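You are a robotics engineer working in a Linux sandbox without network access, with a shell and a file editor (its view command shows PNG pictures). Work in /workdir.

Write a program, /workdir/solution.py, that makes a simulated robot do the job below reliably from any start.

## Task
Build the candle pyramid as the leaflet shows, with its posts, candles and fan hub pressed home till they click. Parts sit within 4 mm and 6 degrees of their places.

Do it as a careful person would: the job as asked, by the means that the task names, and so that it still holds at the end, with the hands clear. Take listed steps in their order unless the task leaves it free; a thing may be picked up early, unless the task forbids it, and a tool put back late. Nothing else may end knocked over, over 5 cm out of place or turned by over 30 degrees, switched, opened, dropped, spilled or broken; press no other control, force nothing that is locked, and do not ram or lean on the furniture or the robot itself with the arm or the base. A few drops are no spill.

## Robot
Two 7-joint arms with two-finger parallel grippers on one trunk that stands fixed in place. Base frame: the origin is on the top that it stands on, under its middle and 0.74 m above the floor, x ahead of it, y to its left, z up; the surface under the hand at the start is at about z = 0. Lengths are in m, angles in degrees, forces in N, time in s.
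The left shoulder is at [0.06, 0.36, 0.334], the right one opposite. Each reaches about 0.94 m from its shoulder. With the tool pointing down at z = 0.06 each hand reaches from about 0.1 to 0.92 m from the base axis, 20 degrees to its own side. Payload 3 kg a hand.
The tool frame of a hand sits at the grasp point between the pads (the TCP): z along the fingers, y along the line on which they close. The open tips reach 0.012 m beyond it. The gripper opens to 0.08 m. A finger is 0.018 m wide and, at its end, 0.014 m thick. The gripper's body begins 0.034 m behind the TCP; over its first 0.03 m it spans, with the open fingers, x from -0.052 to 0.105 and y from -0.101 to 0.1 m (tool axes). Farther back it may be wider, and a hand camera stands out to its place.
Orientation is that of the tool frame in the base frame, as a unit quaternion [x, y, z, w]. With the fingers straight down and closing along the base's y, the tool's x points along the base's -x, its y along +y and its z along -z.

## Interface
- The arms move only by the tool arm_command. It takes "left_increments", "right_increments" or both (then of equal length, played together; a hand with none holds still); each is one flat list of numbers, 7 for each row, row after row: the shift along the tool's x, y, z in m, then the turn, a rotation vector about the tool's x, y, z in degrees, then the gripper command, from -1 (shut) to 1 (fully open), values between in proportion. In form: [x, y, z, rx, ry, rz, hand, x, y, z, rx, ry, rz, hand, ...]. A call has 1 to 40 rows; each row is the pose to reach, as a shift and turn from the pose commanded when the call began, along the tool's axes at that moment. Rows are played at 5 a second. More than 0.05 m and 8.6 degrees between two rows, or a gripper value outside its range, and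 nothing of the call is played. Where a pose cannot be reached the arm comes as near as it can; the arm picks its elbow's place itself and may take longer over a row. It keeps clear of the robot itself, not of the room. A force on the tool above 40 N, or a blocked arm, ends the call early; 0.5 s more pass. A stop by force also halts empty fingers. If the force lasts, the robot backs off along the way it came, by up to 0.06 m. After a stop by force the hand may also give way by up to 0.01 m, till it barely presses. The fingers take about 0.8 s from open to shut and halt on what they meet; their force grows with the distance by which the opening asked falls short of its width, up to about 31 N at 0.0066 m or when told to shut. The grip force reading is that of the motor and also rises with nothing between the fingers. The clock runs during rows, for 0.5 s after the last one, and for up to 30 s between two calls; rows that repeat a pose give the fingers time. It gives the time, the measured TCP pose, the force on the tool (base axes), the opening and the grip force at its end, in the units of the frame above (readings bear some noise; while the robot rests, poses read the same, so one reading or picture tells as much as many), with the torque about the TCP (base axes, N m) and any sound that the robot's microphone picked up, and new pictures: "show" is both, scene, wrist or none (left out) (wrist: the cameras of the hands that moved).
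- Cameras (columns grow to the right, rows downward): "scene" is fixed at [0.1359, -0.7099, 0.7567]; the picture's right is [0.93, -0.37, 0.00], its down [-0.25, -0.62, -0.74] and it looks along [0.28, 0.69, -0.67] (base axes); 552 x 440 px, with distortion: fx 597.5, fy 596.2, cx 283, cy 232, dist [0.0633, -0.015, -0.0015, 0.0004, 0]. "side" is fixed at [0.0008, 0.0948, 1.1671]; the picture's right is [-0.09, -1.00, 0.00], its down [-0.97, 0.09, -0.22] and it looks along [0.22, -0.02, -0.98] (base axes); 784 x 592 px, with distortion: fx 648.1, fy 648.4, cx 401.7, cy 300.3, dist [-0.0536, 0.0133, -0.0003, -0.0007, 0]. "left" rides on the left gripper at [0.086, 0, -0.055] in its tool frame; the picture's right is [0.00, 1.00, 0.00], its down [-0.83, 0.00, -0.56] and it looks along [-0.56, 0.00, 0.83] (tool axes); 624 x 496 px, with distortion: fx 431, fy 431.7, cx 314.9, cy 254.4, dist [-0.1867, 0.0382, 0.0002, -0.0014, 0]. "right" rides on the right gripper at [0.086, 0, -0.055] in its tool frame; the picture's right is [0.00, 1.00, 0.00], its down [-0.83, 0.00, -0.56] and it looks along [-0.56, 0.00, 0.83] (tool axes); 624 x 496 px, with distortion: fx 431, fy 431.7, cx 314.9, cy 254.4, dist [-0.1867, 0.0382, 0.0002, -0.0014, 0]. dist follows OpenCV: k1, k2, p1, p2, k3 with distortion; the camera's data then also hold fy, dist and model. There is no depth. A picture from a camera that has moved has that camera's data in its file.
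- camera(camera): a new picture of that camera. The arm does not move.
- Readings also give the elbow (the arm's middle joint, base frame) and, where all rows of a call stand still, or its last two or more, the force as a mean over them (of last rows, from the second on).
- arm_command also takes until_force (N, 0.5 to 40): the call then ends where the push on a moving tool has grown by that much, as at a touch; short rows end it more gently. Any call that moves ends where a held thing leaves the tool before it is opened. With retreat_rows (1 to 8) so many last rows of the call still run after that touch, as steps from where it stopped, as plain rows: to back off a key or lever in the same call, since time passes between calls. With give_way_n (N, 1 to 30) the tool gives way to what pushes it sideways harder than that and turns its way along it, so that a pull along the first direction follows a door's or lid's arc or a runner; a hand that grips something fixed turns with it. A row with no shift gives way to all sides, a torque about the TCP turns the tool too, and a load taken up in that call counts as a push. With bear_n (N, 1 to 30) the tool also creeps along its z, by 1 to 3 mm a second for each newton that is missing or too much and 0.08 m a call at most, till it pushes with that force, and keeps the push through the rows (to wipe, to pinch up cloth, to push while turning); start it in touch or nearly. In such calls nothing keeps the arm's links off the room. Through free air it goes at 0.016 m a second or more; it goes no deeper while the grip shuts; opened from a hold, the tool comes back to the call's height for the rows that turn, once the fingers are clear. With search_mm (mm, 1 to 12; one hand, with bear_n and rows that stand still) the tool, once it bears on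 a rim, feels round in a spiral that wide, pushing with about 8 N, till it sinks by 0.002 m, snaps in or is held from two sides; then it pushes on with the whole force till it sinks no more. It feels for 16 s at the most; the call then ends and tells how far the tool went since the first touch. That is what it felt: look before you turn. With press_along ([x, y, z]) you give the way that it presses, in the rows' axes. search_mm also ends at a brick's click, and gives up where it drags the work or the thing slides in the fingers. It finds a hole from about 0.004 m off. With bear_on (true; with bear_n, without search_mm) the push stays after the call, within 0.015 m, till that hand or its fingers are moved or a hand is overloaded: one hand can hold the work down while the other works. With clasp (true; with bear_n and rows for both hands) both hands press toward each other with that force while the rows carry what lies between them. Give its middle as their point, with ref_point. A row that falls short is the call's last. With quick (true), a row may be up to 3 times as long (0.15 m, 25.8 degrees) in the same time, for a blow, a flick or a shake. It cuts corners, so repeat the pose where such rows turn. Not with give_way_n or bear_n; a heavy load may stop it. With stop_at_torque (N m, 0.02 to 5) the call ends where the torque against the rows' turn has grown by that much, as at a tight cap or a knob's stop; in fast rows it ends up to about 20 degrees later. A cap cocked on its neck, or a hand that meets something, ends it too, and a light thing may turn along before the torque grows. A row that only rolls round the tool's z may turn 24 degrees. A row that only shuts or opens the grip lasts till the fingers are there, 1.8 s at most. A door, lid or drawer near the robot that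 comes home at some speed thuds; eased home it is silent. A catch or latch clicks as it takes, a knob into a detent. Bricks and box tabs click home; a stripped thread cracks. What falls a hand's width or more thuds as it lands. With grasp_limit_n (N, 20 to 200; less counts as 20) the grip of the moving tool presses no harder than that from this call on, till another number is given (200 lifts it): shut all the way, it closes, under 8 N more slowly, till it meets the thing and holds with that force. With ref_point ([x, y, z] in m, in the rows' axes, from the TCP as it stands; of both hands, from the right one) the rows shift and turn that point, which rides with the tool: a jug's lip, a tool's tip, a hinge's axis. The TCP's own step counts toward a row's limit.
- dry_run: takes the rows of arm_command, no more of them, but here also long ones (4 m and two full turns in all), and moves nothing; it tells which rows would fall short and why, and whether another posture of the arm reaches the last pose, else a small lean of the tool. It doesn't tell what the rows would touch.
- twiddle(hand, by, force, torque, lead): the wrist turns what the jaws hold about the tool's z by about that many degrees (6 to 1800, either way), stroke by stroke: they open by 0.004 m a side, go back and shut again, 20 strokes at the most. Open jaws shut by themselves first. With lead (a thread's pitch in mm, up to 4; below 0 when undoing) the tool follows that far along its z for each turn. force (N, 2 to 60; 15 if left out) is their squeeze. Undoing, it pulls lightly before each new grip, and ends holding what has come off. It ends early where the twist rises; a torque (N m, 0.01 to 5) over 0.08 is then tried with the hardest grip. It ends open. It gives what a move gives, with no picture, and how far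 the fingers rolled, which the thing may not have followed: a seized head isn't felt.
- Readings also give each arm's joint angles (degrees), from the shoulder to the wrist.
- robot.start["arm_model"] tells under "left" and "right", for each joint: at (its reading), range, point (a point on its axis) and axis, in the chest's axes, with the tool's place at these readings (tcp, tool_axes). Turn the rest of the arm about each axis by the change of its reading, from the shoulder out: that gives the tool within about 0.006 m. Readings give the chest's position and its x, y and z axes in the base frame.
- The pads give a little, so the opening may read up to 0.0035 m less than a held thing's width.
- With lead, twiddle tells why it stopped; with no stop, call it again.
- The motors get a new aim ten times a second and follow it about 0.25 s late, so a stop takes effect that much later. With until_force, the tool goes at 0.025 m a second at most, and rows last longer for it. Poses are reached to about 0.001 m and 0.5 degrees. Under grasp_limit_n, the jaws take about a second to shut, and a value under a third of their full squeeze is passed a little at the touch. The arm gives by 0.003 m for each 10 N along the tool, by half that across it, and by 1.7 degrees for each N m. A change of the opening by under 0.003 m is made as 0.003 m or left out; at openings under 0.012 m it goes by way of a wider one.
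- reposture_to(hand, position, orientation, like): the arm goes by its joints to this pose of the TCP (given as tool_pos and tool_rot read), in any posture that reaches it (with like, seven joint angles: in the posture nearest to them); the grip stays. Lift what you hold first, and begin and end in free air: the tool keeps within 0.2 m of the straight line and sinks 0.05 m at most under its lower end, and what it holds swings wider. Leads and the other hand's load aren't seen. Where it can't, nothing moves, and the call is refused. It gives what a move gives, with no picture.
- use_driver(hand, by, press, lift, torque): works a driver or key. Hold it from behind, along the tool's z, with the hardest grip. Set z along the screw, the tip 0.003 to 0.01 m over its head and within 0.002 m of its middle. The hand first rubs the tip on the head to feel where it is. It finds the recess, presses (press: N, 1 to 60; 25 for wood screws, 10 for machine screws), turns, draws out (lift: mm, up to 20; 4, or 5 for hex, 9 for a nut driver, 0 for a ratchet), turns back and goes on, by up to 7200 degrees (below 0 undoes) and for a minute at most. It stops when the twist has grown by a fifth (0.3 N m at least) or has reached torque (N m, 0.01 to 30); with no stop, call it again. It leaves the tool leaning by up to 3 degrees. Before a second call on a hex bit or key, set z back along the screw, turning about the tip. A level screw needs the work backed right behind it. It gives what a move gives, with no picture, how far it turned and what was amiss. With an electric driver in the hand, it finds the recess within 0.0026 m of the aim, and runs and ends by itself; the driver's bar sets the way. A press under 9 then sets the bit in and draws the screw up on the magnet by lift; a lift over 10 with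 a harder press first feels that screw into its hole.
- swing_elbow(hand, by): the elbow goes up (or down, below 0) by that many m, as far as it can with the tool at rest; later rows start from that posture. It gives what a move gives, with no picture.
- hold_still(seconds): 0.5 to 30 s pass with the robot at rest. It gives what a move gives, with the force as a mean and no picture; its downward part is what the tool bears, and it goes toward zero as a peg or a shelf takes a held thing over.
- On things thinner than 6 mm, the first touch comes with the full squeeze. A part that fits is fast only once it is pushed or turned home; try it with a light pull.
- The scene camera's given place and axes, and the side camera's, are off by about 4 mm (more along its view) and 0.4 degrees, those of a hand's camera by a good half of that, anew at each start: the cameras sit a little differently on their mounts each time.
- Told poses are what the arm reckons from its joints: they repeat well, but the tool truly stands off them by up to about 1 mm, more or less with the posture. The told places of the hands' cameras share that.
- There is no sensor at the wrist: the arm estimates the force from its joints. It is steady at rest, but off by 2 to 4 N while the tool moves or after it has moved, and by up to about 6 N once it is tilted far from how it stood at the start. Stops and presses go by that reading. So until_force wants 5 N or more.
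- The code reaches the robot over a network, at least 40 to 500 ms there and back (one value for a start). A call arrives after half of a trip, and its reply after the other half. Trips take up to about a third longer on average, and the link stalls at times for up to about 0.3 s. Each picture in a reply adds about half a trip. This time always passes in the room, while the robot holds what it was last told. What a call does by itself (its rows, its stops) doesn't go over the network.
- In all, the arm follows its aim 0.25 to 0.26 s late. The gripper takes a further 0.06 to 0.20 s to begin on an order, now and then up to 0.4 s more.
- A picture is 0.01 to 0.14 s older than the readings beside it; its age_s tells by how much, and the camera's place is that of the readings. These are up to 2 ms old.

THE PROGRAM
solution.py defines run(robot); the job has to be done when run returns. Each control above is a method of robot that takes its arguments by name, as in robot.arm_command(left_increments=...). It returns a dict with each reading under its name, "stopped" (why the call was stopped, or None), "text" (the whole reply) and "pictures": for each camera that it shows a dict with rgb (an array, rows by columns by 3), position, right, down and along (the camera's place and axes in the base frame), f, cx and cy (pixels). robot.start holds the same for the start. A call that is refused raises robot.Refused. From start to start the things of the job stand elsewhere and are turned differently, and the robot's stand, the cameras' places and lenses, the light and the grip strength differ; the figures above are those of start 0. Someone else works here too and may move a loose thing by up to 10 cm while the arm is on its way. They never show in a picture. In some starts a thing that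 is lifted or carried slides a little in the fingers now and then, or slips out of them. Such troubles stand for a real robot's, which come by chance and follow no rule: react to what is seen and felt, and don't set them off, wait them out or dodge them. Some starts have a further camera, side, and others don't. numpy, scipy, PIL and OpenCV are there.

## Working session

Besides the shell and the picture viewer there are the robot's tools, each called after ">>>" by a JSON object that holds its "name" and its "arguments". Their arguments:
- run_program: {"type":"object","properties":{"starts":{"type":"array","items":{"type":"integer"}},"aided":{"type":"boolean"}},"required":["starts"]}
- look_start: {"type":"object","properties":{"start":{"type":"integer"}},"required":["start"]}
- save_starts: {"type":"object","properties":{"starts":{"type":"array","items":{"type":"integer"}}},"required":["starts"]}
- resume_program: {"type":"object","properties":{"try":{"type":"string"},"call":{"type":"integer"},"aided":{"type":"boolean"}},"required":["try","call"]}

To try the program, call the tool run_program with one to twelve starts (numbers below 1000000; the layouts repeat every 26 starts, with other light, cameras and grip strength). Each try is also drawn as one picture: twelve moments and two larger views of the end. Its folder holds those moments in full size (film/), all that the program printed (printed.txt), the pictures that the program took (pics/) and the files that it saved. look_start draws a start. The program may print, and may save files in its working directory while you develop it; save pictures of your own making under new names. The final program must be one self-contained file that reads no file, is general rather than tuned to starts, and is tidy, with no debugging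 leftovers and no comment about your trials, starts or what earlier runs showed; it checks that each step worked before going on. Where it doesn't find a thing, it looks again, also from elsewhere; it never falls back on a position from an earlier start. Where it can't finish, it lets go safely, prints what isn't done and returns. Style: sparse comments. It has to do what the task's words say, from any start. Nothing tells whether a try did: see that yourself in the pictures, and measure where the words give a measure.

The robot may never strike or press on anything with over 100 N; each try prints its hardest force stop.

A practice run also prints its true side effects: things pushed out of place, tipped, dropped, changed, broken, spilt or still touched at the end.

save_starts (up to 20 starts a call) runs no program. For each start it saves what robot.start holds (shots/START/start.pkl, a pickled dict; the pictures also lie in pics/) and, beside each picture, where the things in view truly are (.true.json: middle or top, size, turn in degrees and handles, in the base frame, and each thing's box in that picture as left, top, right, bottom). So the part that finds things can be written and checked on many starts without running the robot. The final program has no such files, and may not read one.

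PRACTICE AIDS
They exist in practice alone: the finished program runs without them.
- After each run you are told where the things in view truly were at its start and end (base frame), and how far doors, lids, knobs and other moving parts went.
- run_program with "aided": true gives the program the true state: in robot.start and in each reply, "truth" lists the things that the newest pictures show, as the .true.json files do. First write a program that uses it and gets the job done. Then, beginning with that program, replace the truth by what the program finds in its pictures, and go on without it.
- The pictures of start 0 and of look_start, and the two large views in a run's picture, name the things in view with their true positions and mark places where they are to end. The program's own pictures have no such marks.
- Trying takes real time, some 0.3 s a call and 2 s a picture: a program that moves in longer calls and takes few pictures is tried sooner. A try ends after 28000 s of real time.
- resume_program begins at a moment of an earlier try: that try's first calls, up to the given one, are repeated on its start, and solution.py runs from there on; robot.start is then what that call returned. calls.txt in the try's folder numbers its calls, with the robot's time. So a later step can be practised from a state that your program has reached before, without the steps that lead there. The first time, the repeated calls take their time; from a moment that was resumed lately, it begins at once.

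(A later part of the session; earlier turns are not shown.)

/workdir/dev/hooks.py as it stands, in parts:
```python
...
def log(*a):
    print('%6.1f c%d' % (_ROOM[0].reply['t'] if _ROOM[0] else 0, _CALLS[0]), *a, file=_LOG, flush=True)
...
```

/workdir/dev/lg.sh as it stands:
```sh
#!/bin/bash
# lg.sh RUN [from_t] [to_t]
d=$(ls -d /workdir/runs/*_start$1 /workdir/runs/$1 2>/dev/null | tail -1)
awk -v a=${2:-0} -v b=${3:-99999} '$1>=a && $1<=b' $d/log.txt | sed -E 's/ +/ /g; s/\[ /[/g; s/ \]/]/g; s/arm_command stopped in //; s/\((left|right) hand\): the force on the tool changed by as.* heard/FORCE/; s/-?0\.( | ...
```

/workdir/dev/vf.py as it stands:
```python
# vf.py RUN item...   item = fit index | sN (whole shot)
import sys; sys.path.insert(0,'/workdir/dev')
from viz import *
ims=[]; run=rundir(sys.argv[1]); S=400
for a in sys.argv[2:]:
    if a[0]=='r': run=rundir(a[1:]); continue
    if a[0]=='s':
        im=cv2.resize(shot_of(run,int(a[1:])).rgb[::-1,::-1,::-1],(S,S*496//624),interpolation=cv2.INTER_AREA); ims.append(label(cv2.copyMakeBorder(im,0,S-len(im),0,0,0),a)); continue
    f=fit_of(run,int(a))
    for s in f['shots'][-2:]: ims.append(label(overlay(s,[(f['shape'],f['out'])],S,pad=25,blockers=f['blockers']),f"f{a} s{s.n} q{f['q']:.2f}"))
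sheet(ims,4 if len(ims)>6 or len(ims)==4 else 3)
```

```bash
cd /workdir; dev/lg.sh 027_start177 | grep -E "TAKE|PUT|SETBACK|FIND|hold vane|inspect|!.*left the" | grep -v "no grasp" | awk '$1>600' | cut -c1-165 | head -90
```

```text
 635.7 c264 f84 inspect hub [70, 71] q0.68 d [0.5 -0.4 0.1 0 0 -0.3] -> [117.5 -122.1 0] [43.1 0 0]
 635.7 c264 take TAKE hub left cost 0.8 grasp [0 0 31.5] [30 0 180] open 26 to turntable
 660.1 c278 put PUT hub cost 0.1 [383.8 21. 189.2] [94.8 0.1 0.1]
 723.3 c296 f93 inspect vane [77, 78] q0.63 d [0.2 -0.6 0.3 -2.3 0.7 0.2] -> [512. -216.4 11.2] [63.9 11. -29.6]
 723.3 c296 take TAKE vane left cost 0.4 grasp [7.2 -2.6 16.5] [0 0 -157.8] open 28 to hub
 743.5 c307 f95 hold vane [80] q0.64 d [2. 0.1 -0.8 -1.8 -4.6 0.3] -> pad [0.7 -0.2 3.5] pitch 4.6 roll 1.8 w 11.5
 743.5 c307 put PUT vane cost 0.1 [381.3 44.4 207.7] [94.7 -0.1 0.2]
 748.0 c309 f96 hold vane [81] q0.58 d [1.2 0.6 0.2 0.8 1.2 -0.3] -> pad [2. -0.2 3.4] pitch 3.3 roll 1.0 w 11.2
 753.3 c312 f99 hold vane [82] q0.61 d [0 0.4 0 0.2 -0.1 0.1] -> pad [1.8 -0.1 3.5] pitch 3.4 roll 0.9 w 11.2
 761.0 c316 take TAKE vane left cost 0.6 grasp [7.2 0 17.] [0 0 180] open 24 to hub
 794.4 c323 f107 hold vane [85] q0.59 d [0.2 0.1 0.5 0.9 0.1 0] -> pad [0.2 0 3.] pitch 0.0 roll -1.0 w 11.6
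 806.1 c327 f109 hold vane [87] q0.53 d [0.1 0.4 0.1 -0.1 -0.1 0] -> pad [0.2 -0.1 3.3] pitch 0.1 roll -1.0 w 11.6
 806.1 c327 put PUT vane cost 0.3 [401.7 34.7 207.3] [34.7 0.2 -0.1]
 810.6 c329 f110 hold vane [88] q0.52 d [-0.5 0.3 -0.2 0.1 0.1 0] -> pad [0.3 -0.1 3.3] pitch 0.1 roll -1.1 w 11.6
 815.9 c332 f113 hold vane [89] q0.55 d [-0.5 0.3 0.3 0.3 0.3 0] -> pad [0.3 -0.1 2.9] pitch -0.1 roll -1.4 w 11.6
 823.7 c336 take TAKE vane left cost 0.6 grasp [7.2 0 17.] [0 0 180] open 24 to hub
 851.7 c344 f121 hold vane [92] q0.58 d [0 0.5 1. 1.6 -0.1 -0.2] -> pad [-0.4 0 2.] pitch -0.1 roll -1.5 w 11.8
 863.3 c348 f123 hold vane [94] q0.55 d [0 0.5 -0.6 0.1 -0.1 0] -> pad [-0.4 -0.1 2.1] pitch -0.1 roll -1.6 w 11.8
 863.3 c348 put PUT vane cost 0.1 [362.4 31.8 207.6] [154.7 -0.1 0.1]
 867.3 c350 f124 hold vane [95] q0.54 d [5.5 -0.1 -0.4 -0.7 1.5 0.2] -> pad [5.2 0 2.8] pitch -1.5 roll -0.9 w 11.1
 867.3 c350 SETBACK the vane slid in the fingers
 867.3 c350 put PUT vane cost 0.2 [428.6 507.6 15.4] [-90 10.8 -18.]
 873.4 c353 f125 hold vane [96] q0.64 d [-0.1 -0.4 0.3 -0.1 0.2 0] -> pad [5.3 0 2.5] pitch -1.8 roll -0.9 w 11.1
 905.0 c361 f126 inspect vane [97, 98] q0.64 d [0.3 0.3 -1.8 -8.4 0.1 -0.4] -> [428.4 507.7 11.8] [-90.6 10.5 -26.5]
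 905.0 c361 take TAKE vane left cost 0.9 grasp [7.2 -2.4 16.6] [180 0 160.1] open 28 to hub
 921.2 c370 f128 hold vane [100] q0.54 d [1.6 0.5 0.8 2.6 -3.5 0.2] -> pad [-0.9 -0.2 2.] pitch -3.5 roll 2.8 w 11.6
 921.2 c370 put PUT vane cost 0.9 [362.4 31.8 207.6] [154.7 -0.1 0.1]
 924.0 c372 ! reposture_to stopped (left hand): the held thing left the tool; the commanded pose heard thud F [0.7, 0.6, -0.3] z 0.1948
 927.5 c373 SETBACK the vane slipped out of the fingers
 927.5 c373 find_again FIND vane [485.1 371. 179.5] [-120.6 4.9 -5.]
 932.1 c377 f129 inspect vane [101, 102] q0.03 REJECTED d [2.7 1.9 -1. 1.3 0.9 -1.4] -> [485.3 367.8 178.] [-122.1 5.7 -3.8]
 959.8 c393 f130 inspect vane [107, 108] q0.62 d [-0.1 -0.1 -0.3 0.1 0.2 0.3] -> [557.7 398.2 11.6] [152.9 10.9 -29.3]
 992.6 c400 f131 inspect vane [109, 110] q0.62 d [0.2 -0.1 -0.7 -2.8 0.2 0.2] -> [487.6 -401.6 10.6] [56.4 10.6 -30]
 992.6 c400 take TAKE vane right cost 2.0 grasp [7.2 -2.7 16.5] [180 0 157.5] open 29 to hub
1005.7 c408 f133 hold vane [112] q0.62 d [1.1 -0.9 -0.2 -0.2 18.6 -0.8] -> pad [-4.7 -0.1 5.9] pitch 18.6 roll -0.2 w 11.1
1005.7 c408 put PUT vane cost 0.1 [554.6 -332.4 15.4] [-90 10.8 -18.]
1010.8 c410 f134 hold vane [113] q0.55 d [-2.9 0.9 -2.3 0.6 31.2 1.1] -> pad [-4.6 0.1 14.8] pitch 49.7 roll 0.5 w 11.1
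1010.8 c410 SETBACK the vane slid in the fingers
1010.8 c410 put PUT vane cost 0.1 [560.8 -340.4 57.3] [-100.5 40.5 -22.2]
1013.8 c412 f135 hold vane [114] q0.52 d [0.2 0.9 0.5 0.1 0 -0.2] -> pad [-4.2 0.1 14.6] pitch 49.7 roll 0.6 w 11.1
1023.9 c416 SETBACK the vane was laid down, since it could not be fitted as it was held
1023.9 c416 find_again FIND vane [560.7 -340.8 55.8] [-100.3 40.4 -22.1]
1028.8 c420 f136 inspect vane [115, 116] q0.25 REJECTED d [3.1 12.5 3.9 0.7 -0.1 -6.5] -> [573.3 -344.7 53.] [-108. 37.7 -26.2]
1055.8 c432 f137 inspect vane [121, 122] q0.69 d [0.3 1. -1.2 1.1 -0.5 -0.4] -> [581.4 -333. 9.9] [-111.3 9.9 -29.1]
1085.9 c436 f138 inspect vane [123, 124] q0.64 d [-0.1 0.6 -0.8 0.7 -0.3 0] -> [581.6 -332.9 8.9] [-111.2 9.6 -28.4]
1085.9 c436 take TAKE vane right cost 0.2 grasp [7.2 -2.5 16.5] [0 0 -158.7] open 28 to hub
1098.0 c444 f140 hold vane [126] q0.67 d [1.4 0.8 -1.2 -1.3 -2.4 0] -> pad [0.5 -0.1 3.8] pitch 2.4 roll 1.2 w 11.8
1098.0 c444 put PUT vane cost 0.3 [364.3 8.9 207.6] [-145.3 -0.1 0]
1103.4 c446 f141 hold vane [127] q0.60 d [-0.6 0.9 -0.7 -0.1 -0.2 0] -> pad [0.5 -0.1 3.9] pitch 2.5 roll 1.2 w 11.8
1109.2 c449 f144 hold vane [128] q0.61 d [-0.1 0.8 0.2 0.7 0.3 0] -> pad [0.6 0 3.4] pitch 2.1 roll 0.6 w 11.8
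1141.9 c458 f150 inspect vane [130, 131] q0.62 d [0.6 0.3 -0.9 -0.9 -0.1 -0.1] -> [284.7 -314.8 10.9] [-95.2 10.5 -29.2]
1141.9 c458 take TAKE vane right cost 3.3 grasp [7.2 -3.4 16.1] [0 0 -150.8] open 30 to hub
1170.9 c474 SETBACK the vane was missed by the fingers
1170.9 c474 find_again FIND vane [285.4 -314.4 10.4] [-95.3 10.5 -29.3]
1177.2 c478 f152 inspect vane [133, 134] q0.64 d [0.2 -10.5 -5.6 0.3 -4.8 8.] -> [273.6 -313.6 10.6] [-85.8 10.1 -27.3]
1195.6 c482 f153 inspect vane [135, 136] q0.66 d [0.4 -0.3 -0.1 -1.5 0.4 0.2] -> [273.3 -314.1 10.6] [-85.8 10.5 -28.8]
1195.6 c482 take TAKE vane right cost 4.4 grasp [7.2 -2.6 16.5] [0 0 -158.4] open 28 to hub
1222.8 c495 f155 hold vane [138] q0.59 d [1.7 0.3 -4. -1.6 -2.5 -1.] -> pad [0.8 0.2 6.9] pitch 2.4 roll 1.6 w 11.2
1222.8 c495 put PUT vane cost 2.5 [386.1 -1. 207.4] [-85.4 -0.1 -0.2]
1233.6 c501 f156 hold vane [139] q0.55 d [0.6 1. -0.1 -0.3 0.1 0] -> pad [0.8 0.2 6.9] pitch 2.3 roll 1.9 w 11.1
1239.0 c504 f159 hold vane [140] q0.55 d [0.7 0.4 -0.1 -0.4 0.4 0.2] -> pad [1.1 0.2 6.6] pitch 1.9 roll 2.2 w 11.1
1266.1 c514 f165 inspect vane [142, 143] q0.62 d [0.6 0.1 -1.3 -1. 0.1 0.3] -> [188.8 -270.7 10.8] [-70.1 10.6 -28.9]
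1266.1 c514 take TAKE vane left cost 10.4 grasp [4.9 -3.3 17.] [143.7 18.3 159.9] open 40 to hub
1266.1 c514 SETBACK the right arm found no way to [0.3 -0.7 0.5]
1266.1 c514 SETBACK the right arm found no way to [0.3 -0.3 0.1]
1266.1 c514 SETBACK the right arm found no way to [0.3 -0.3 0.1]
1299.4 c522 f166 inspect vane [144, 145] q0.60 d [-0.1 0 0.5 1.1 0.2 -0.3] -> [189. -270.6 11.3] [-70.5 10.7 -27.8]
1299.4 c522 take TAKE vane left cost 10.7 grasp [4.9 -3.2 17.1] [-36.1 -18.8 -160.6] open 39 to hub
1299.4 c522 SETBACK the right arm found no way to [0.3 -0.7 0.5]
1299.4 c522 SETBACK the right arm found no way to [0.3 -0.3 0.1]
1336.6 c527 f167 inspect vane [146, 147] q0.69 d [-0.4 0.3 -0.5 0.1 -0.7 0] -> [188.9 -270.1 10.7] [-70.1 10.1 -27.7]
1336.6 c527 take TAKE vane left cost 11.0 grasp [6.8 1.5 19.7] [-152. 0 -180] open 35 to hub
1380.1 c536 SETBACK the vane was not reached, as the hand met something
1380.1 c536 find_again FIND vane [188. -270.2 10.3] [-70.1 10.1 -27.9]
1402.3 c546 f169 inspect vane [149, 150] q0.64 d [0.7 0.2 0.8 -1.1 0.5 0.1] -> [188.8 -270.7 10.8] [-70.2 10.6 -29.]
1418.0 c555 SETBACK the right arm was held up on its way to [0.3 -0.3 0.1]
1427.4 c561 f170 inspect vane [151, 152] q0.69 d [-0.5 0.3 -0.1 1.5 -0.6 -0.3] -> [188.8 -270.1 10.6] [-70.1 9.9 -27.5]
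1427.4 c561 take TAKE vane left cost 11.0 grasp [4.9 -3.2 17.1] [143.9 18.9 160.8] open 39 to hub
1477.4 c576 f172 hold vane [154] q0.50 d [-0.2 -1.1 -7.7 -2.5 6. 0.1] -> pad [3.2 -0.1 12.5] pitch 36.1 roll -2.5 w 10.6
1477.4 c576 put PUT vane cost 0.4 [89. -143. 15.4] [-150 10.8 -18.]
1477.4 c577 ! reposture_to stopped (left hand): the held thing left the tool; the commanded pose heard thud F [0.6, -1.1, 1.6] z 0.0798
1482.8 c578 SETBACK the vane slipped out of the fingers
1482.8 c578 find_again FIND vane [166.5 -240.7 55.6] [-111.2 10.9 -15.3]
1499.7 c587 f173 inspect vane [155, 156] q0.03 REJECTED d [-3. -10.1 -1.6 -2.4 -1.1 0.8] -> [158. -234.5 57.3] [-110 10.1 -17.5]
1525.0 c600 f174 inspect vane [161, 162] q0.64 d [0.3 0.2 15. -177.2 0.1 -0.4] -> [109.9 -276.7 16.6] [16.2 5.2 150]
1543.4 c609 f175 inspect vane [163, 164] q0.61 d [0.1 0 -0.1 0 0 0] -> [557.7 398.3 11.5] [152.9 10.9 -29.3]
1543.4 c609 take TAKE vane left cost 5.8 grasp [8.3 -4. 17.1] [7.5 13. -149.8] open 30 to hub
1568.5 c622 SETBACK the vane was missed by the fingers
1568.5 c622 find_again FIND vane [558.3 397.8 10.7] [152.8 10.6 -29.4]
1577.8 c628 f177 inspect vane [166, 167] q0.61 d [-3.5 -10.7 -5.4 0.1 0 1.5] -> [566.8 406.9 11.9] [154.1 11.3 -29.1]
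```

```bash
cd /workdir && dev/lg.sh 027_start177 | grep -E "TAKE|PUT|SETBACK|FIND|hold vane|!.*left the" | grep -v "no grasp" | awk '$1>1578' | cut -c1-150 | head -30; dev/lg.sh 027_start177 1141 1171 | grep -v snap; dev/lg.sh 027_start171 | grep -B9 -A3 "missed by" | grep -v snap| cut -c1-150; python dev/vf.py 027_start177 s132 s142 s161 s165 s113 s154
```

```text
1589.2 c633 take TAKE vane left cost 4.9 grasp [8. -3.4 16.] [7.5 13. -149.7] open 30 to hub
1605.5 c642 f180 hold vane [171] q0.62 d [0.6 -0.6 0.6 -2.7 -4.4 -0.6] -> pad [-1.5 -0.2 2.3] pitch 19.3 roll 2.7 w 11.9
1605.5 c642 put PUT vane cost 0.9 [363.8 30.4 207.5] [154.8 -0.2 0]
1605.5 c643 ! reposture_to stopped (left hand): the held thing left the tool; the commanded pose heard thud F [2.1, -0.3, -0.6] z 0.2411
1613.0 c644 SETBACK the vane slipped out of the fingers
1613.0 c644 find_again FIND vane [569.7 422.3 226.6] [155. 6.5 -3.2]
1686.1 c675 SETBACK the right arm found no way to [0.2 -0.2 0.1]
1725.9 c685 take TAKE vane left cost 4.1 grasp [0.3 -6.2 19.1] [79.5 -33.7 173.1] open 26 to None
1749.5 c691 SETBACK the vane was not reached, as the hand met something
1749.5 c691 find_again FIND vane [483.6 254. 10.7] [82.8 10.6 -29.4]
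1765.8 c700 SETBACK the right arm found no way to [0.2 -0.2 0.1]
1806.0 c710 take TAKE vane left cost 11.3 grasp [-4.1 -3. 16.8] [122.9 -35. 132.1] open 28 to None
1829.3 c719 f192 hold vane [196] q0.61 d [0.4 0.2 -0.9 -1.3 0.1 -0.5] -> pad [-5.2 7.5 9.2] pitch -47.8 roll -37.4 w 19.7
1829.3 c719 put PUT vane cost 0.2 [426.7 420.6 12.7] [82.5 10.5 -30.8]
1833.8 c721 f193 hold vane [197] q0.70 d [-0.1 0 -0.1 -0.2 -0.1 0.1] -> pad [-5.3 7.5 9.3] pitch -48.1 roll -37.3 w 19.7
1843.5 c725 SETBACK the vane was laid down, since it could not be fitted as it was held
1843.5 c725 find_again FIND vane [426.4 421.1 11.1] [82.4 10.2 -31.2]
1858.0 c733 take TAKE vane left cost 1.8 grasp [7.2 -2.7 16.5] [0 0 -157.5] open 29 to hub
1880.7 c745 f197 hold vane [203] q0.61 d [1.7 0 -6.3 -0.5 -2.4 -1.1] -> pad [1. 0 9.1] pitch 2.4 roll 0.5 w 10.9
1880.7 c745 put PUT vane cost 0.4 [450.5 502.5 15.4] [-120 10.8 -18.]
1890.0 c749 f198 hold vane [204] q0.65 d [0.1 -0.1 -0.7 -0.3 -0.4 0.2] -> pad [1. 0 9.6] pitch 2.7 roll 0.7 w 10.8
1907.9 c757 take TAKE vane left cost 1.8 grasp [7.2 -2.6 16.5] [180 0 157.9] open 28 to hub
1924.8 c766 f201 hold vane [208] q0.53 d [0.9 -0.2 1.1 0.8 -2.2 0.1] -> pad [-0.5 -0.1 1.8] pitch -2.2 roll 0.8 w 11.8
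1924.8 c766 put PUT vane cost 1.4 [363.8 30.4 207.5] [154.8 -0.2 0]
1930.9 c769 f202 hold vane [209] q0.40 d [0.7 -0.2 -0.2 0.1 -0.8 0.1] -> pad [-0.4 -0.1 1.9] pitch -3.0 roll 0.9 w 11.8
1941.5 c771 SETBACK the vane met something on its way down
1942.5 c772 put PUT vane cost 0.9 [361.6 14.1 207.4] [-159.4 0 0.1]
1948.7 c775 f206 hold vane [210] q0.46 d [0.8 -0.4 0.5 0.4 0.1 -0.1] -> pad [-0.5 -0.1 1.7] pitch -2.8 roll 1.3 w 11.8
1953.9 c778 f209 hold vane [211] q0.37 d [-0.1 -0.1 0.5 -0.1 2.8 -0.1] -> pad [-0.6 -0.1 1.7] pitch 0.0 roll 1.2 w 11.8
2102.1 c844 take TAKE vane left cost 10.0 grasp [57.7 8.1 1.7] [-28. 4. 24.3] open 56 to None
1141.9 c458 f150 inspect vane [130, 131] q0.62 d [0.6 0.3 -0.9 -0.9 -0.1 -0.1] -> [284.7 -314.8 10.9] [-95.2 10.5 -29.2]
1141.9 c458 take TAKE vane right cost 3.3 grasp [7.2 -3.4 16.1] [0 0 -150.8] open 30 to hub
1152.8 c463 f151 check_there vane [132] q0.65 d [-0.3 0.9 -0.2 -0.1 0.1 -0.1] -> [285.4 -314.4 10.4] [-95.3 10.5 -29.3]
1170.9 c474 SETBACK the vane was missed by the fingers
1170.9 c474 find_again FIND vane [285.4 -314.4 10.4] [-95.3 10.5 -29.3]
 867.1 c430 f151 hold vane [116] q0.56 d [0.8 0.2 -0.5 0.4 0 -0.1] -> pad [0.1 0.2 7.9] pitch -0.4 roll -4.3 w 11.6
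 881.2 c438 f152 inspect vane [117, 118] q0.66 d [-0.5 -1.6 -0.7 -0.3 1.2 0.4] -> [330.5 352.2 9.8] [-118.6 10.3 -27.6]
 881.2 c438 take TAKE vane left cost 2.7 grasp [7.2 -3.2 16.2] [0 0 -152.4] open 30 to hub
 890.8 c443 f153 check_there vane [119] q0.67 d [-0.6 0.7 0.9 -0.2 0.1 0] -> [331.6 352.1 10.4] [-118.7 10.4 -27.8]
 902.7 c452 ! row 1 (left hand): the held thing left the tool; the comman heard None F [2.0, 0.8, -0.5] z 0.0314
 906.2 c454 SETBACK the vane was missed by the fingers
 906.2 c454 find_again FIND vane [331.6 352.1 10.4] [-118.7 10.4 -27.8]
 913.5 c458 f154 inspect vane [120, 121] q0.62 d [-1.1 -9.7 -4.9 -1.8 -0.7 1.4] -> [322.6 358.2 10.8] [-117.1 10.5 -29.2]
 919.2 c462 f155 inspect vane [122, 123] q0.62 d [0.5 -0.1 -0.1 -0.5 0 -0.1] -> [322.3 357.8 10.7] [-117.2 10.4 -29.8]
 919.2 c462 take TAKE vane left cost 3.5 grasp [7.2 -3.5 16.1] [0 0 -150.2] open 30 to hub
 926.3 c466 f156 check_there vane [124] q0.68 d [-0.9 0.2 -0.3 0 0 0] -> [322.7 358.7 10.5] [-117.2 10.4 -29.7]
 937.2 c474 ! row 1 (left hand): the held thing left the tool; the comman heard None F [2.7, -0.7, 1.4] z 0.0363
 940.3 c476 ! row 2 FORCE None F [1.9, -2.8, 3.4] z 0.0377
 944.7 c479 SETBACK the vane was missed by the fingers
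 944.7 c479 find_again FIND vane [322.7 358.7 10.5] [-117.2 10.4 -29.7]
```

View /workdir/v/m.png

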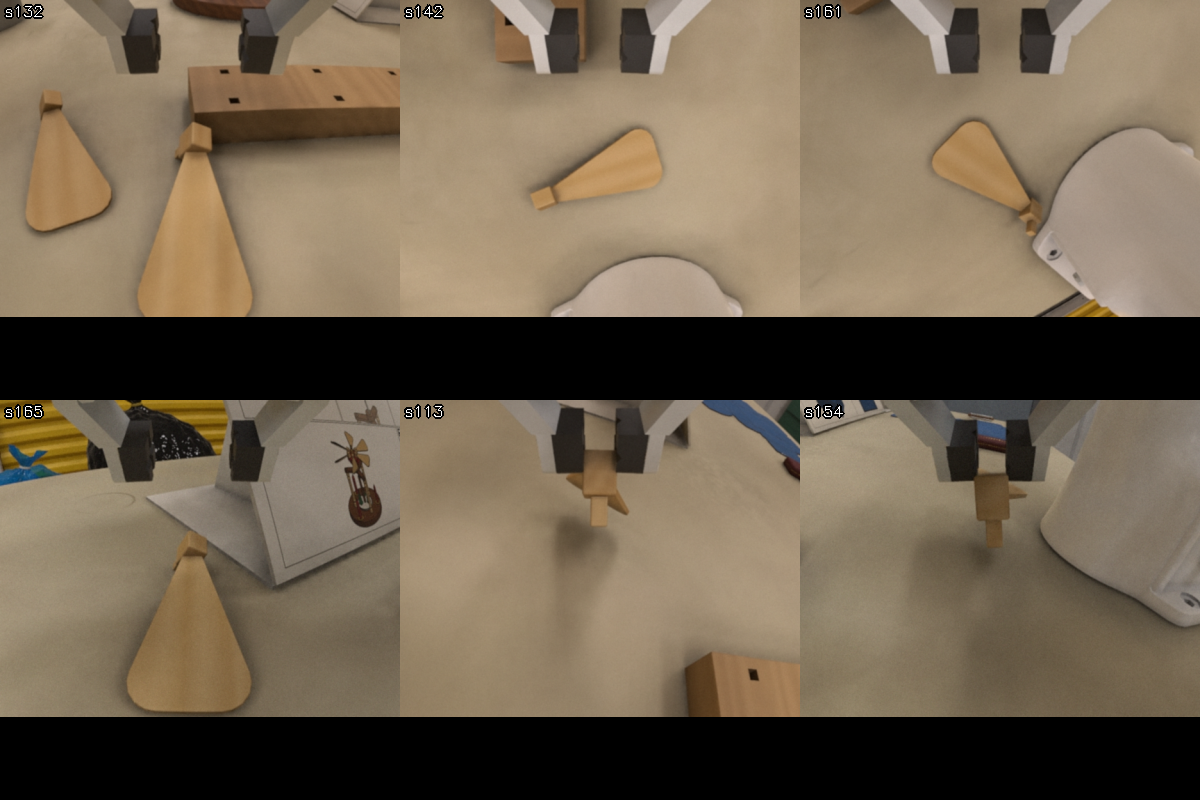

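```bash
cd /workdir && cat > dev/t_vs.py <<'E'
import re,glob,sys,numpy as np
rows=[]
for f in sorted(sum((glob.glob(f'/workdir/runs/{r}_*/log.txt') for r in sys.argv[1:]),[])):
    L=open(f).read().splitlines()
    for i,l in enumerate(L):
        if 'TAKE vane' not in l: continue
        g=[np.array(x.split(),float) for x in re.findall(r'\[([^\]]*)\]',l)]
        ct=None; res=None; ev=''
        for m in L[i+1:i+16]:
            if 'check_there vane' in m: ct=m
            if '!' in m and ct: ev+='L' if 'left the tool' in m else 'F'
            if 'hold vane' in m or 'SETBACK' in m: res=m; break
        if not ct or not res: continue
        p=[np.array(x.split(),float) for x in re.findall(r'\[([^\]]*)\]',ct)][-2:]
        if abs(p[1][2])<8: continue
        calls=int(res.split()[1][1:])-int(ct.split()[1][1:])
        sk=(g[1][2]+360)%360-180
        rows.append((round(abs(sk)),'%s %5s yaw %4.0f pit %4.0f gz %.1f vz %.1f calls %2d %2s %s'%(f.split('/')[-2].replace('start',''),l.split()[0],g[1][0],g[1][1],g[0][2],p[0][2],calls,ev,re.sub(' +',' ',res.split('->')[-1].split('SETBACK')[-1]))))
for r in sorted(rows): print(*r)
E
python dev/t_vs.py 020 022 025 027 > /tmp/vs.txt; wc -l /tmp/vs.txt; awk '$1<19 || $1>24' /tmp/vs.txt; echo; awk '$1>=19 && $1<=24 && $13!=5' /tmp/vs.txt;  awk '$1>=19 && $1<=24 && $13==5' /tmp/vs.txt | wc -l
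```

```text
119 /tmp/vs.txt
0 027_177 1336.6 yaw -152 pit    0 gz 19.7 vz 10.3 calls  2     the vane was not reached, as the hand met something
7 027_177 1725.9 yaw   80 pit  -34 gz 19.1 vz 10.7 calls  2  F  the vane was not reached, as the hand met something
12 025_134 1191.3 yaw   -0 pit    0 gz 16.9 vz 10.0 calls  8     pad [ 0.9 -0.5 5.3] pitch 0.8 roll 1.3 w 11.3
12 025_137 1223.5 yaw   -0 pit    0 gz 16.9 vz 10.4 calls  5     pad [ 0.8 -0.2 2.9] pitch 1.2 roll 1.2 w 11.5
12 027_181 990.7 yaw  180 pit    0 gz 16.9 vz 10.3 calls  5     pad [-0.6 0.1 3.6] pitch -0.6 roll -0.3 w 11.5
17 027_166 211.2 yaw  180 pit    0 gz 16.7 vz 10.0 calls  5     pad [-1.2 -0.3 1.6] pitch -2.5 roll 2.3 w 11.6
28 027_171 881.2 yaw    0 pit    0 gz 16.2 vz 10.4 calls 11  L  the vane was missed by the fingers
29 025_133 2004.9 yaw    0 pit    0 gz 16.1 vz 10.4 calls  5     pad [ 0.5 -0. 4.2] pitch 4.7 roll 1.3 w 11.8
29 025_134 228.5 yaw    0 pit    0 gz 16.1 vz 10.0 calls  8     pad [ 1.1 -0.2 7.9] pitch 4.7 roll 1.9 w 11.3
29 025_137 940.0 yaw    0 pit    0 gz 16.1 vz 10.5 calls  5     pad [ 0.4 -0. 2.8] pitch 5.5 roll 0.4 w 11.5
29 025_148 993.1 yaw  180 pit    0 gz 16.1 vz 9.7 calls  8 FF  pad [-1. 0.1 11.2] pitch 0.2 roll 0.6 w 10.9
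29 027_169 1075.3 yaw    0 pit    0 gz 16.1 vz 9.9 calls  8     pad [0.9 0.4 9.3] pitch 5.5 roll 0.4 w 10.9
29 027_169 1111.1 yaw    0 pit    0 gz 16.1 vz 9.4 calls  5     pad [-1.7 0.1 -0.2] pitch 5.0 roll -0.8 w 12.0
29 027_177 1141.9 yaw    0 pit    0 gz 16.1 vz 10.4 calls 11     the vane was missed by the fingers
30 025_133 1867.6 yaw  172 pit   13 gz 16.0 vz 10.4 calls  5     pad [-1.1 0.1 -0.9] pitch 10.1 roll 1.9 w 11.8
30 025_134 296.2 yaw  -21 pit  -41 gz 15.7 vz 10.2 calls  5     pad [ 0.4 -0.3 2.6] pitch -41.7 roll -0.9 w 11.9
30 025_135 834.5 yaw    0 pit    0 gz 16.0 vz 10.6 calls  5     pad [ 0.9 -0.2 6.5] pitch 6.2 roll 0.4 w 11.1
30 025_137 1021.7 yaw  180 pit    0 gz 16.1 vz 10.5 calls  5     pad [-0.3 -0.1 4.5] pitch -4.4 roll 1.2 w 11.5
30 025_137 233.1 yaw   -0 pit    0 gz 16.1 vz 10.3 calls  5     pad [ 0.4 -0.2 1.4] pitch 4.4 roll 0.8 w 11.5
30 025_148 1030.7 yaw  180 pit    0 gz 16.1 vz 9.7 calls  8     pad [-0.8 0. 9.6] pitch -1.7 roll -0.2 w 10.9
30 025_148 1071.9 yaw -180 pit    0 gz 16.1 vz 9.9 calls  5     pad [-0.6 -0.1 7.3] pitch -2.8 roll -4.4 w 11.2
30 025_155 160.5 yaw  180 pit    0 gz 16.1 vz 10.6 calls  5     pad [-1.2 -0.2 5.1] pitch -5.8 roll -1.5 w 11.2
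30 027_166 1134.3 yaw  180 pit    0 gz 16.1 vz 9.5 calls 13     pad [ 4.2 -0.3 2.5] pitch -19.4 roll -6.2 w 13.3
30 027_166 1193.9 yaw    0 pit    0 gz 16.1 vz 10.2 calls  5     pad [ 0.3 -0.1 1.6] pitch 9.5 roll 0.8 w 11.6
30 027_166 132.6 yaw  -17 pit   27 gz 15.0 vz 9.8 calls  5     pad [-0.3 0.2 -0.8] pitch 18.0 roll 0.3 w 11.6
30 027_171 919.2 yaw   -0 pit    0 gz 16.1 vz 10.5 calls 13 LF  the vane was missed by the fingers
30 027_171 957.4 yaw    0 pit    0 gz 16.1 vz 10.5 calls  5     pad [0.8 0.1 1.1] pitch 5.8 roll 0.4 w 11.6
30 027_177 1543.4 yaw    8 pit   13 gz 17.1 vz 10.7 calls  8     the vane was missed by the fingers
30 027_177 1589.2 yaw    8 pit   13 gz 16.0 vz 10.7 calls  5     pad [-1.5 -0.2 2.3] pitch 19.3 roll 2.7 w 11.9
30 027_181 160.9 yaw  180 pit    0 gz 16.1 vz 9.2 calls  5     pad [-0.3 0.1 2.1] pitch -4.6 roll -0.8 w 11.7
31 025_133 231.3 yaw  -12 pit    7 gz 15.5 vz 11.0 calls  8     pad [-0.5 0.5 8.5] pitch 3.2 roll 0.8 w 11.0
31 027_161 861.0 yaw    0 pit    0 gz 16.0 vz 9.8 calls  5     pad [0.7 0. 2. ] pitch 5.1 roll 0.3 w 11.6
31 027_169 868.5 yaw  180 pit    0 gz 16.0 vz 9.4 calls 11     pad [-1.3 0.1 5.2] pitch -3.1 roll -0.9 w 11.4
48 027_177 1806.0 yaw  123 pit  -35 gz 16.8 vz 10.9 calls  5     pad [-5.2 7.5 9.2] pitch -47.8 roll -37.4 w 19.7
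156 027_177 2102.1 yaw  -28 pit    4 gz 1.7 vz 16.5 calls  2     the vane was not reached, as the hand met something

19 027_177 1427.4 yaw  144 pit   19 gz 17.1 vz 10.3 calls  8     pad [ 3.2 -0.1 12.5] pitch 36.1 roll -2.5 w 10.6
20 025_133 1508.3 yaw  180 pit    0 gz 16.6 vz 10.7 calls  8     pad [-3.3 0.2 10.6] pitch 19.1 roll 1.0 w 11.0
21 025_133 1948.0 yaw    0 pit    0 gz 16.5 vz 10.6 calls 13 FF  pad [1.4 0.3 8.8] pitch 2.9 roll 1.5 w 11.0
21 025_148 1153.8 yaw  180 pit    0 gz 16.5 vz 9.8 calls  8     pad [ 0. -0. 7.5] pitch -1.0 roll -4.2 w 11.2
21 027_166 1244.8 yaw    0 pit    0 gz 16.6 vz 10.3 calls  8     pad [ 3.1 -0.3 8.2] pitch 2.0 roll 3.4 w 11.0
21 027_166 1302.9 yaw -180 pit    0 gz 16.5 vz 9.4 calls  8     pad [-1.9 -0.3 14.1] pitch 6.7 roll 0.7 w 10.7
21 027_169 741.5 yaw  180 pit    0 gz 16.5 vz 9.3 calls 11     pad [ 0.2 -0. 8.8] pitch -1.5 roll -4.8 w 11.2
21 027_171 844.2 yaw  180 pit    0 gz 16.5 vz 9.7 calls  8     pad [0.4 0.2 7.6] pitch -0.4 roll -4.7 w 11.6
22 025_133 1339.8 yaw    0 pit    0 gz 16.5 vz 11.4 calls  8     pad [1.6 0.6 6.7] pitch 3.3 roll 1.2 w 11.0
22 025_134 1307.1 yaw  174 pit   14 gz 16.4 vz 9.4 calls  8     pad [-0.7 -0.5 0.8] pitch 11.7 roll -0.6 w 11.9
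22 025_134 1365.3 yaw  180 pit    0 gz 16.5 vz 9.0 calls  8     pad [ 0.2 -0.4 8. ] pitch -2.1 roll -4.2 w 11.3
22 025_134 1412.4 yaw  180 pit    0 gz 16.5 vz 9.7 calls  8     pad [ 0.2 -0.4 8.4] pitch -0.6 roll -4.1 w 11.3
22 025_134 1558.2 yaw  180 pit    0 gz 16.5 vz 8.4 calls  8     pad [-0.9 -0.3 3.4] pitch -3.3 roll -0.1 w 11.0
22 025_135 761.3 yaw  180 pit    0 gz 16.5 vz 10.1 calls  8     pad [-0.8 -0.1 6.8] pitch -3.3 roll -3.9 w 11.1
22 025_145 823.1 yaw  180 pit    0 gz 16.5 vz 10.5 calls  8     pad [-0.1 -0. 6.9] pitch -0.8 roll -3.3 w 11.3
22 025_148 1104.4 yaw    0 pit    0 gz 16.5 vz 10.5 calls  8     pad [1.1 0.2 7.3] pitch 2.9 roll 1.4 w 11.2
22 025_148 1192.9 yaw    0 pit    0 gz 16.5 vz 10.4 calls  8 FF  pad [1.4 0.1 7.3] pitch 2.4 roll 2.1 w 11.2
22 027_161 773.1 yaw  180 pit    0 gz 16.5 vz 10.5 calls  8     pad [-1.6 -0.1 3.6] pitch -2.6 roll -1.2 w 11.3
22 027_161 922.0 yaw -180 pit    0 gz 16.5 vz 9.9 calls  8     pad [-1.5 -0.1 2.4] pitch -0.2 roll -0.9 w 11.3
22 027_166 1336.3 yaw    0 pit    0 gz 16.5 vz 10.3 calls  8     pad [ 1.7 -0.1 6.7] pitch 2.4 roll 1.6 w 11.3
22 027_166 1371.3 yaw  180 pit    0 gz 16.5 vz 10.0 calls  8     pad [-0.7 -0.3 8.2] pitch -2.2 roll -4.2 w 11.0
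22 027_166 1407.9 yaw   -0 pit    0 gz 16.5 vz 10.2 calls  8     pad [ 0. -0.1 6.9] pitch 1.4 roll 3.1 w 11.3
22 027_166 1444.4 yaw  180 pit    0 gz 16.5 vz 9.0 calls 11     pad [-0.9 -0.3 7. ] pitch -1.5 roll -4.4 w 11.3
22 027_166 1622.6 yaw  180 pit    0 gz 16.5 vz 9.4 calls 11 FL  the vane slipped out of the fingers
22 027_166 1685.3 yaw -180 pit    0 gz 16.5 vz 9.6 calls  8     pad [-0.3 -0.2 1.3] pitch -2.2 roll 0.4 w 11.9
22 027_166 822.9 yaw    0 pit    0 gz 16.5 vz 10.2 calls  8     pad [ 1.9 -0.2 9.7] pitch 3.1 roll -2.3 w 11.0
22 027_166 884.2 yaw    0 pit    0 gz 16.5 vz 10.1 calls  8     pad [1.7 0.2 9.3] pitch 3.3 roll 0.9 w 11.0
22 027_166 969.5 yaw  180 pit    0 gz 16.5 vz 9.6 calls  8  L  the vane slipped out of the fingers
22 027_169 1034.8 yaw    0 pit    0 gz 16.5 vz 9.8 calls 11     pad [-0.2 0.2 9.8] pitch 2.3 roll 1.0 w 10.9
22 027_169 707.3 yaw    0 pit    0 gz 16.5 vz 9.3 calls  8     pad [0.6 0.3 7.8] pitch 2.9 roll 1.7 w 11.2
22 027_169 776.3 yaw    0 pit    0 gz 16.5 vz 11.0 calls  8     pad [0.2 0.4 7.2] pitch 2.4 roll 3.1 w 11.0
22 027_171 1004.8 yaw   -0 pit    0 gz 16.5 vz 10.5 calls  8     pad [1. 0.4 7.5] pitch 2.4 roll 2.0 w 11.2
22 027_171 1046.5 yaw -180 pit    0 gz 16.5 vz 9.7 calls  8     pad [0.4 0.1 7.9] pitch -1.6 roll -5.1 w 11.6
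22 027_171 1123.6 yaw -180 pit    0 gz 16.5 vz 9.8 calls  8     pad [0. 0.2 6.5] pitch -0.4 roll -4.5 w 11.6
22 027_171 546.6 yaw  180 pit    0 gz 16.5 vz 9.8 calls 11     pad [-0.8 0. 6.9] pitch -3.2 roll -4.3 w 11.2
22 027_171 642.8 yaw  180 pit    0 gz 16.5 vz 10.0 calls 13     pad [-0.1 0.2 6.6] pitch -0.5 roll -3.0 w 11.6
22 027_171 804.8 yaw    0 pit    0 gz 16.5 vz 10.6 calls  8     pad [0.8 0.2 8.2] pitch 3.1 roll 2.6 w 11.2
22 027_177 1195.6 yaw    0 pit    0 gz 16.5 vz 10.2 calls  8     pad [0.8 0.2 6.9] pitch 2.4 roll 1.6 w 11.2
22 027_177 1858.0 yaw   -0 pit    0 gz 16.5 vz 10.3 calls  8     pad [1. 0. 9.1] pitch 2.4 roll 0.5 w 10.9
22 027_181 1037.4 yaw  180 pit    0 gz 16.5 vz 10.7 calls  8     pad [-1.1 0.1 7.5] pitch -2.5 roll -3.9 w 11.2
23 025_134 1255.2 yaw  180 pit    0 gz 16.5 vz 9.6 calls  8     pad [-0.6 -0.5 7.7] pitch -3.1 roll -4.4 w 11.0
23 027_166 1481.0 yaw    0 pit    0 gz 16.5 vz 10.3 calls 11  F  pad [ 2.1 -0.4 -1.4] pitch 3.8 roll 0.2 w 11.3
23 027_171 1082.2 yaw   -0 pit    0 gz 16.5 vz 10.7 calls  8     pad [0.6 0.3 7.1] pitch 1.5 roll 3.3 w 11.2
23 027_171 587.4 yaw   -0 pit    0 gz 16.5 vz 10.5 calls  8     pad [-0.2 0.4 6.8] pitch 1.3 roll 3.2 w 11.6
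40
```

```bash
cd /workdir; grep -n -A22 "^def seize\|^def take" dev/src_022/k_work.py | head -60; grep -n -A12 "def grip" dev/src_022/g_arm.py; awk '$1>=19 && $1<=24 && $13==5' /tmp/vs.txt | awk '{print $2,$11,$14,$15,$16,$17,$18,$19,$20,$21,$22,$23,$24}' | sed 's/pitch/p/;s/roll/r/' | paste - - | cut -c1-150; sed -n 441,456p runs/027_start171/calls.txt | cut -c1-200
```

```text
5:def seize(arm, thing, grasp):
6-    """Closes the fingers on a part from just in front of it."""
7-    tool, approach = thing.pose @ grasp.offered, arm.aim
8-    arm.glide(tool @ shift(z=-0.035), tool, speed=0.025, until_force=10)
9-    if apart(arm.measured, tool)[0] > 0.003:
10-        arm.glide(approach)
11-        raise thing.missed("was not reached, as the hand met something")
12-    arm.grip(grasp.width - MM)
13-    if abs(arm.grip(0) - grasp.width) > 0.004:
14-        arm.grip(grasp.opening)
15-        arm.glide(approach)
16-        raise thing.missed("was missed by the fingers")
17-    arm.load, arm.hold, arm.anchor = thing, inv(grasp.shut), inv(grasp.shut)
18-
19-
20-def reach_for(thing, choice):
21-    arm, grasp = choice.arm, choice.grasp
22-    thing.tried.append(thing.pose @ grasp.offered)
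23-    arm.other.park()
24-    arm.grip(grasp.opening)
25-    arm.travel(thing.pose @ grasp.offered @ shift(z=-APPROACH), choice.joints)
26-    if not still_there(arm.room, thing, arm.snap()):
27-        raise (thing.seat or thing).missed()
--
31:def take(thing, choice):
32-    arm = choice.arm
33-    reach_for(thing, choice)
34-    arm.errand, arm.failures, top = choice, 0, arm.aim[2, 3] + LIFT
35-    if thing.seat:
36-        draw_out(arm, thing)
37-    arm.rise_to(top)
38-    check_hold(arm, arm.snap())
39-
40-
41-def draw_out(arm, thing):
42-    """Eases a part out of its hole, squared up and rocking a little, so that it doesn't wedge."""
43-    upright, rise = righted(thing.pose), PARTS[thing.kind].depth + 3
44-    rocked = [shift(z=height * MM) @ upright @ turn("y", 0.8 * (-1) ** k) @ inv(arm.hold)
45-              for k, height in enumerate(np.arange(0, rise, 1.5))]
46-    thing.seat = None
47-    arm.glide(*rocked, speed=0.006)
48-
49-
50-def over(arm, place, height):
51-    """The tool pose that has the load so high over its place."""
52-    return shift(z=height) @ place.pose @ inv(arm.hold)
53-
97:    def grip(self, opening):
98-        self.opening = opening
99-        self.play([self.aim])
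100-        return float(self.reading("gripper_width"))
101-
102-    def gap(self, obstacles, joints):
103-        """The room left round arm, hand and load in each of the postures."""
104-        gaps = obstacles.link_gaps(joints)
105-        for k, pose in enumerate(self.chain.tool(joints)):
106-            gaps[k] = min(gaps[k], *obstacles.hand_gaps(pose, float(self.reading("gripper_width"))))
107-            if self.load:
108-                gaps[k] = min(gaps[k], obstacles.load_gap(self.load.shape, pose @ self.hold))
109-        return gaps
025_134 12.1 pad [-0.7 -0.2 6.9] p 3.8 r 1.4 w 11.3 	025_145 11.0 pad [ 0.2 -0.1 2.6] p 2.7 r 0.8 w 11.8
027_169 10.6 pad [0.5 0.1 3.7] p 2.7 r 1.4 w 11.7 	027_177 11.1 pad [-0.9 -0.2 2. ] p -3.5 r 2.8 w 11.6
025_133 10.7 pad [-0.7 0.3 1.5] p -2.0 r 2.6 w 11.8 	025_134 9.4 pad [ 0.2 -0.6 2.7] p 3.2 r 0.9 w 11.6
025_134 8.8 pad [-0.6 -0.5 1.9] p -3.1 r -0.4 w 11.9 	025_148 10.1 pad [-0.9 0. 2.2] p -1.6 r -1.3 w 11.5 
027_177 9.6 pad [ 0.5 -0.1 3.8] p 2.4 r 1.2 w 11.8	025_133 11.7 pad [0.1 0.3 1.4] p 4.1 r -0.5 w 11.5 
025_133 10.7 pad [-0.4 0.1 1.1] p 4.0 r -2.3 w 11.8 	025_133 10.5 pad [ 0.8 -0. 3.6] p 3.1 r 1.3 w 11.5
025_135 10.7 pad [-0.2 -0.2 1.7] p 4.2 r -0.2 w 11.5 	025_137 10.2 pad [ 2. -0. 0.6] p -11.2 r -0.9 w 11.5
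025_140 9.7 pad [-0.4 0.1 2.2] p -2.8 r 2.6 w 12.0 	025_148 10.0 pad [-0.3 -0. 2.4] p -1.2 r -0.4 w 11.8 
025_148 10.2 pad [-0. -0.3 4.2] p 4.0 r -0.3 w 11.5 	027_161 10.6 pad [ 0.2 -0.1 2.7] p 2.3 r 0.2 w 11.9
027_166 10.5 pad [ 1.4 -0.3 3.7] p 2.8 r 1.0 w 11.6	027_166 9.7 pad [-1.1 -0.2 1.2] p -1.7 r -0.7 w 11.6 
027_166 10.6 pad [ 2.8 -0.4 1.7] p -0.2 r 0.3 w 11.3	027_177 10.2 pad [-0.5 -0.1 1.8] p -2.2 r 0.8 w 11.8 
027_177 10.6 pad [ 0.7 -0.2 3.5] p 4.6 r 1.8 w 11.5	027_177 9.6 pad [-4.7 -0.1 5.9] p 18.6 r -0.2 w 11.1 
027_181 10.4 pad [0.1 0. 0.8] p 3.9 r -0.1 w 11.5 	027_181 10.3 pad [0.2 0. 0.4] p 3.9 r -0.3 w 11.5 
025_134 9.9 pad [ 0.3 -0.4 4.9] p -10.8 r 0.7 w 11.3	025_134 9.5 pad [ 0.3 -0.5 4.3] p 3.6 r 0.6 w 11.6
025_134 9.4 pad [-1.2 -0.5 2.7] p 10.8 r 1.4 w 11.6 	025_137 10.3 pad [-0.1 -0.1 3.3] p 2.9 r 0.1 w 11.9 
025_148 10.5 pad [ 0.2 -0.2 4.6] p 4.1 r 0.3 w 11.5	025_148 10.0 pad [ 0.2 -0.1 2.1] p 3.3 r 0.4 w 11.5
025_148 10.3 pad [ 0.7 -0.1 1.4] p 4.0 r 0.5 w 11.2	025_148 10.3 pad [-4.8 0.1 -0.1] p 10.2 r 0.4 w 11.2 
025_155 10.6 pad [ 0.2 -0.3 2.1] p 3.4 r -0.4 w 11.5	027_161 10.6 pad [ 0.7 -0.2 2.6] p 4.2 r 0.1 w 11.6
027_169 10.2 pad [-0.6 0.1 4. ] p 17.7 r 1.9 w 11.5	027_169 10.3 pad [-0.3 0.1 4.4] p 3.7 r 1.2 w 11.8 
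027_171 10.9 pad [ 0.4 -0. 4.2] p 4.8 r 0.0 w 11.6	027_181 10.0 pad [1. 0.1 3. ] p 3.0 r 0.7 w 11.5
441 888.2 s reposture_to
442 890.8 s reposture_to
443 890.9 s camera
444 894.4 s arm_command
445 895.4 s arm_command
446 897.2 s arm_command
447 898.1 s arm_command
448 899.1 s arm_command
449 900.8 s arm_command
450 901.6 s arm_command
451 902.7 s arm_command
452 903.7 s arm_command
453 904.9 s arm_command
454 906.2 s arm_command
455 910.4 s reposture_to
456 910.5 s camera
```

```bash
cd /workdir && sed -i "s/'check_there vane' in m/'_there vane' in m/" dev/t_vs.py && python dev/t_vs.py 017 020 022 | awk '{print $1,$2,$13,$14,$15,$16,$17,$18,$19,$20,$21,$22,$23,$24,$25}' | sed 's/pitch/p/;s/roll/r/;s/pad//' | paste - - | cut -c1-150
```

```text
8 020_82 4  [ 0.4 -0. 2.1] p 0.5 r 0.9 w 11.5 	9 017_87 4  [-1. 0.3 2.7] p 1.2 r 1.9 w 11.8  
9 022_104 5  [-0. -0.2 3. ] p -2.7 r 4.8 w 11.9 	12 020_88 4  [ 1.1 -0. 3.9] p 14.7 r -1.6 w 11.2 
13 022_120 5  [ 0.5 -0. 5.1] p -1.3 r 1.4 w 11.6 	16 022_127 5  [0.2 0.1 3.2] p 9.5 r -0.2 w 11.5  
17 020_80 4  [ 0.8 -0.2 -0.4] p -1.1 r 0.9 w 11.2 	17 022_114 5  [-1.3 0. 1.3] p -0.5 r 2.1 w 11.4  
18 020_80 4  [ 0.6 -0.3 2.1] p 0.5 r 0.7 w 11.2 	18 022_127 5  [-0.2 0.2 4.5] p -13.5 r 1.1 w 11.5  
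19 017_80 4  [ 0.4 -0. 3.3] p 3.4 r 0.2 w 11.2 	19 017_80 4  [0.9 0.1 2.4] p 3.0 r 0.3 w 11.3  
19 017_80 4 F  [0.8 0. 3.2] p 3.2 r 0.9 w 11.2 	19 017_87 4  [-0.9 0.5 3.6] p 1.9 r 1.1 w 11.8  
19 017_87 4  [0.3 0.4 3.5] p 3.0 r 1.4 w 11.5  	19 020_101 4  [-0.1 0. 4.3] p -2.4 r 2.0 w 11.7  
19 020_80 4  [-0.7 -0. 4.3] p -0.4 r -1.3 w 11.4  	19 020_80 4  [-0.3 -0.3 3.5] p 3.8 r -0.8 w 11.3  
19 020_82 4  [-0.1 0.1 4.2] p 0.3 r -1.9 w 11.8  	19 020_82 4  [ 0.1 -0. 3. ] p 2.6 r 0.2 w 11.2
19 020_82 4  [-0.2 -0.1 2.7] p 2.4 r 1.3 w 11.5  	19 020_82 4  [-0.1 0.1 3.2] p -1.5 r 0.2 w 11.5  
19 020_82 4  [-0.2 -0.1 2.6] p 2.6 r 1.3 w 11.5  	19 020_88 4  [ 0. -0.4 0.9] p 3.0 r 0.4 w 11.3 
19 020_88 4  [ 0.2 -0.4 0.8] p 3.5 r -0.5 w 11.3 	19 022_104 5 L the vane slipped out of the fingers    
19 022_104 5  [-0.4 0.2 6.6] p -1.0 r -1.7 w 11.2  	19 022_104 5  [-0.7 0.1 6. ] p -2.3 r -0.2 w 11.2 
19 022_120 5  [0.5 0.1 5.4] p 0.8 r -0.7 w 11.2  	19 022_120 5  [-0.7 -0. 3.2] p 1.5 r -0.6 w 11.9  
19 022_120 5  [ 0.1 -0.1 0.4] p 3.2 r -0.6 w 11.6 	19 022_120 5  [0. 0. 3.] p 0.0 r -0.0 w 13.3  
19 022_127 5  [-0.3 -0. 3.9] p 3.2 r 0.4 w 11.8  	19 022_127 5  [ 0.7 -0. 4.3] p 3.1 r 1.0 w 11.8 
19 022_127 5  [ 0.5 -0.1 3.6] p 2.3 r 1.2 w 11.2 	19 022_127 5  [-1.2 0.1 3.7] p -3.0 r -0.4 w 11.5  
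20 017_87 4  [-0.2 -0.1 4.1] p -0.2 r 0.0 w 11.8  	20 020_101 4  [-0.3 0. 5.8] p -2.4 r 0.7 w 11.7  
20 020_80 4  [ 0.2 -0.3 -0.8] p 2.2 r -0.2 w 11.4 	20 020_88 4  [-0.8 -0.5 0.1] p 3.0 r -0.1 w 11.5  
20 020_88 4  [ 0.7 -0.4 1.1] p -8.2 r -0.7 w 11.5 	20 022_104 2 F the vane was not reached, as the hand met something 
20 022_104 5  [-0.7 -0. 2.2] p -1.3 r -0.1 w 11.5  	20 022_114 5  [ 0.1 -0.2 4. ] p 2.6 r -0.2 w 11.5
20 022_120 2 the vane was not reached, as the hand met something  	20 022_120 2 the vane was not reached, as the hand met something  
20 022_120 2 the vane was not reached, as the hand met something  	20 022_120 5  [-0.4 0. 3.2] p 9.6 r 3.4 w 11.6  
20 022_127 5  [0.2 0.1 4.8] p 2.5 r -0.6 w 11.5  	20 022_127 5  [-1.5 0.1 8.8] p -5.8 r -1.2 w 11.2  
21 020_88 4  [-0. 0. 8.] p -30.0 r -0.0 w 6.5  	22 022_104 2 F the vane was not reached, as the hand met something 
22 022_104 5  [1.4 0.1 1.7] p -27.3 r -1.7 w 11.9  	30 020_82 4 F  [ 0.3 -0. 3.4] p 4.9 r 1.5 w 11.5
30 022_104 5 F  [-0.9 0. 5.5] p -9.8 r 1.9 w 11.5 	30 022_104 2 F the vane was not reached, as the hand met something 
30 022_104 5  [-0.4 -0. 4.1] p -0.5 r -1.4 w 11.9  	30 022_114 5  [ 1.2 -0.1 0.6] p 17.8 r 0.2 w 11.2 
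30 022_120 5  [ 1.9 -0.1 -1. ] p -10.2 r -0.4 w 11.6	31 022_120 2 the vane was not reached, as the hand met something  
34 020_101 4 F  [-5.3 0. 8.1] p -57.0 r 0.3 w 11.7 	36 022_127 5  [0.6 0.3 2.4] p -57.1 r -0.4 w 12.1  
38 020_82 4 F  [-0.1 0.1 3.5] p -40.4 r 0.8 w 11.5 	39 022_120 5  [0.1 0.1 2. ] p -42.4 r -0.1 w 11.9 
```

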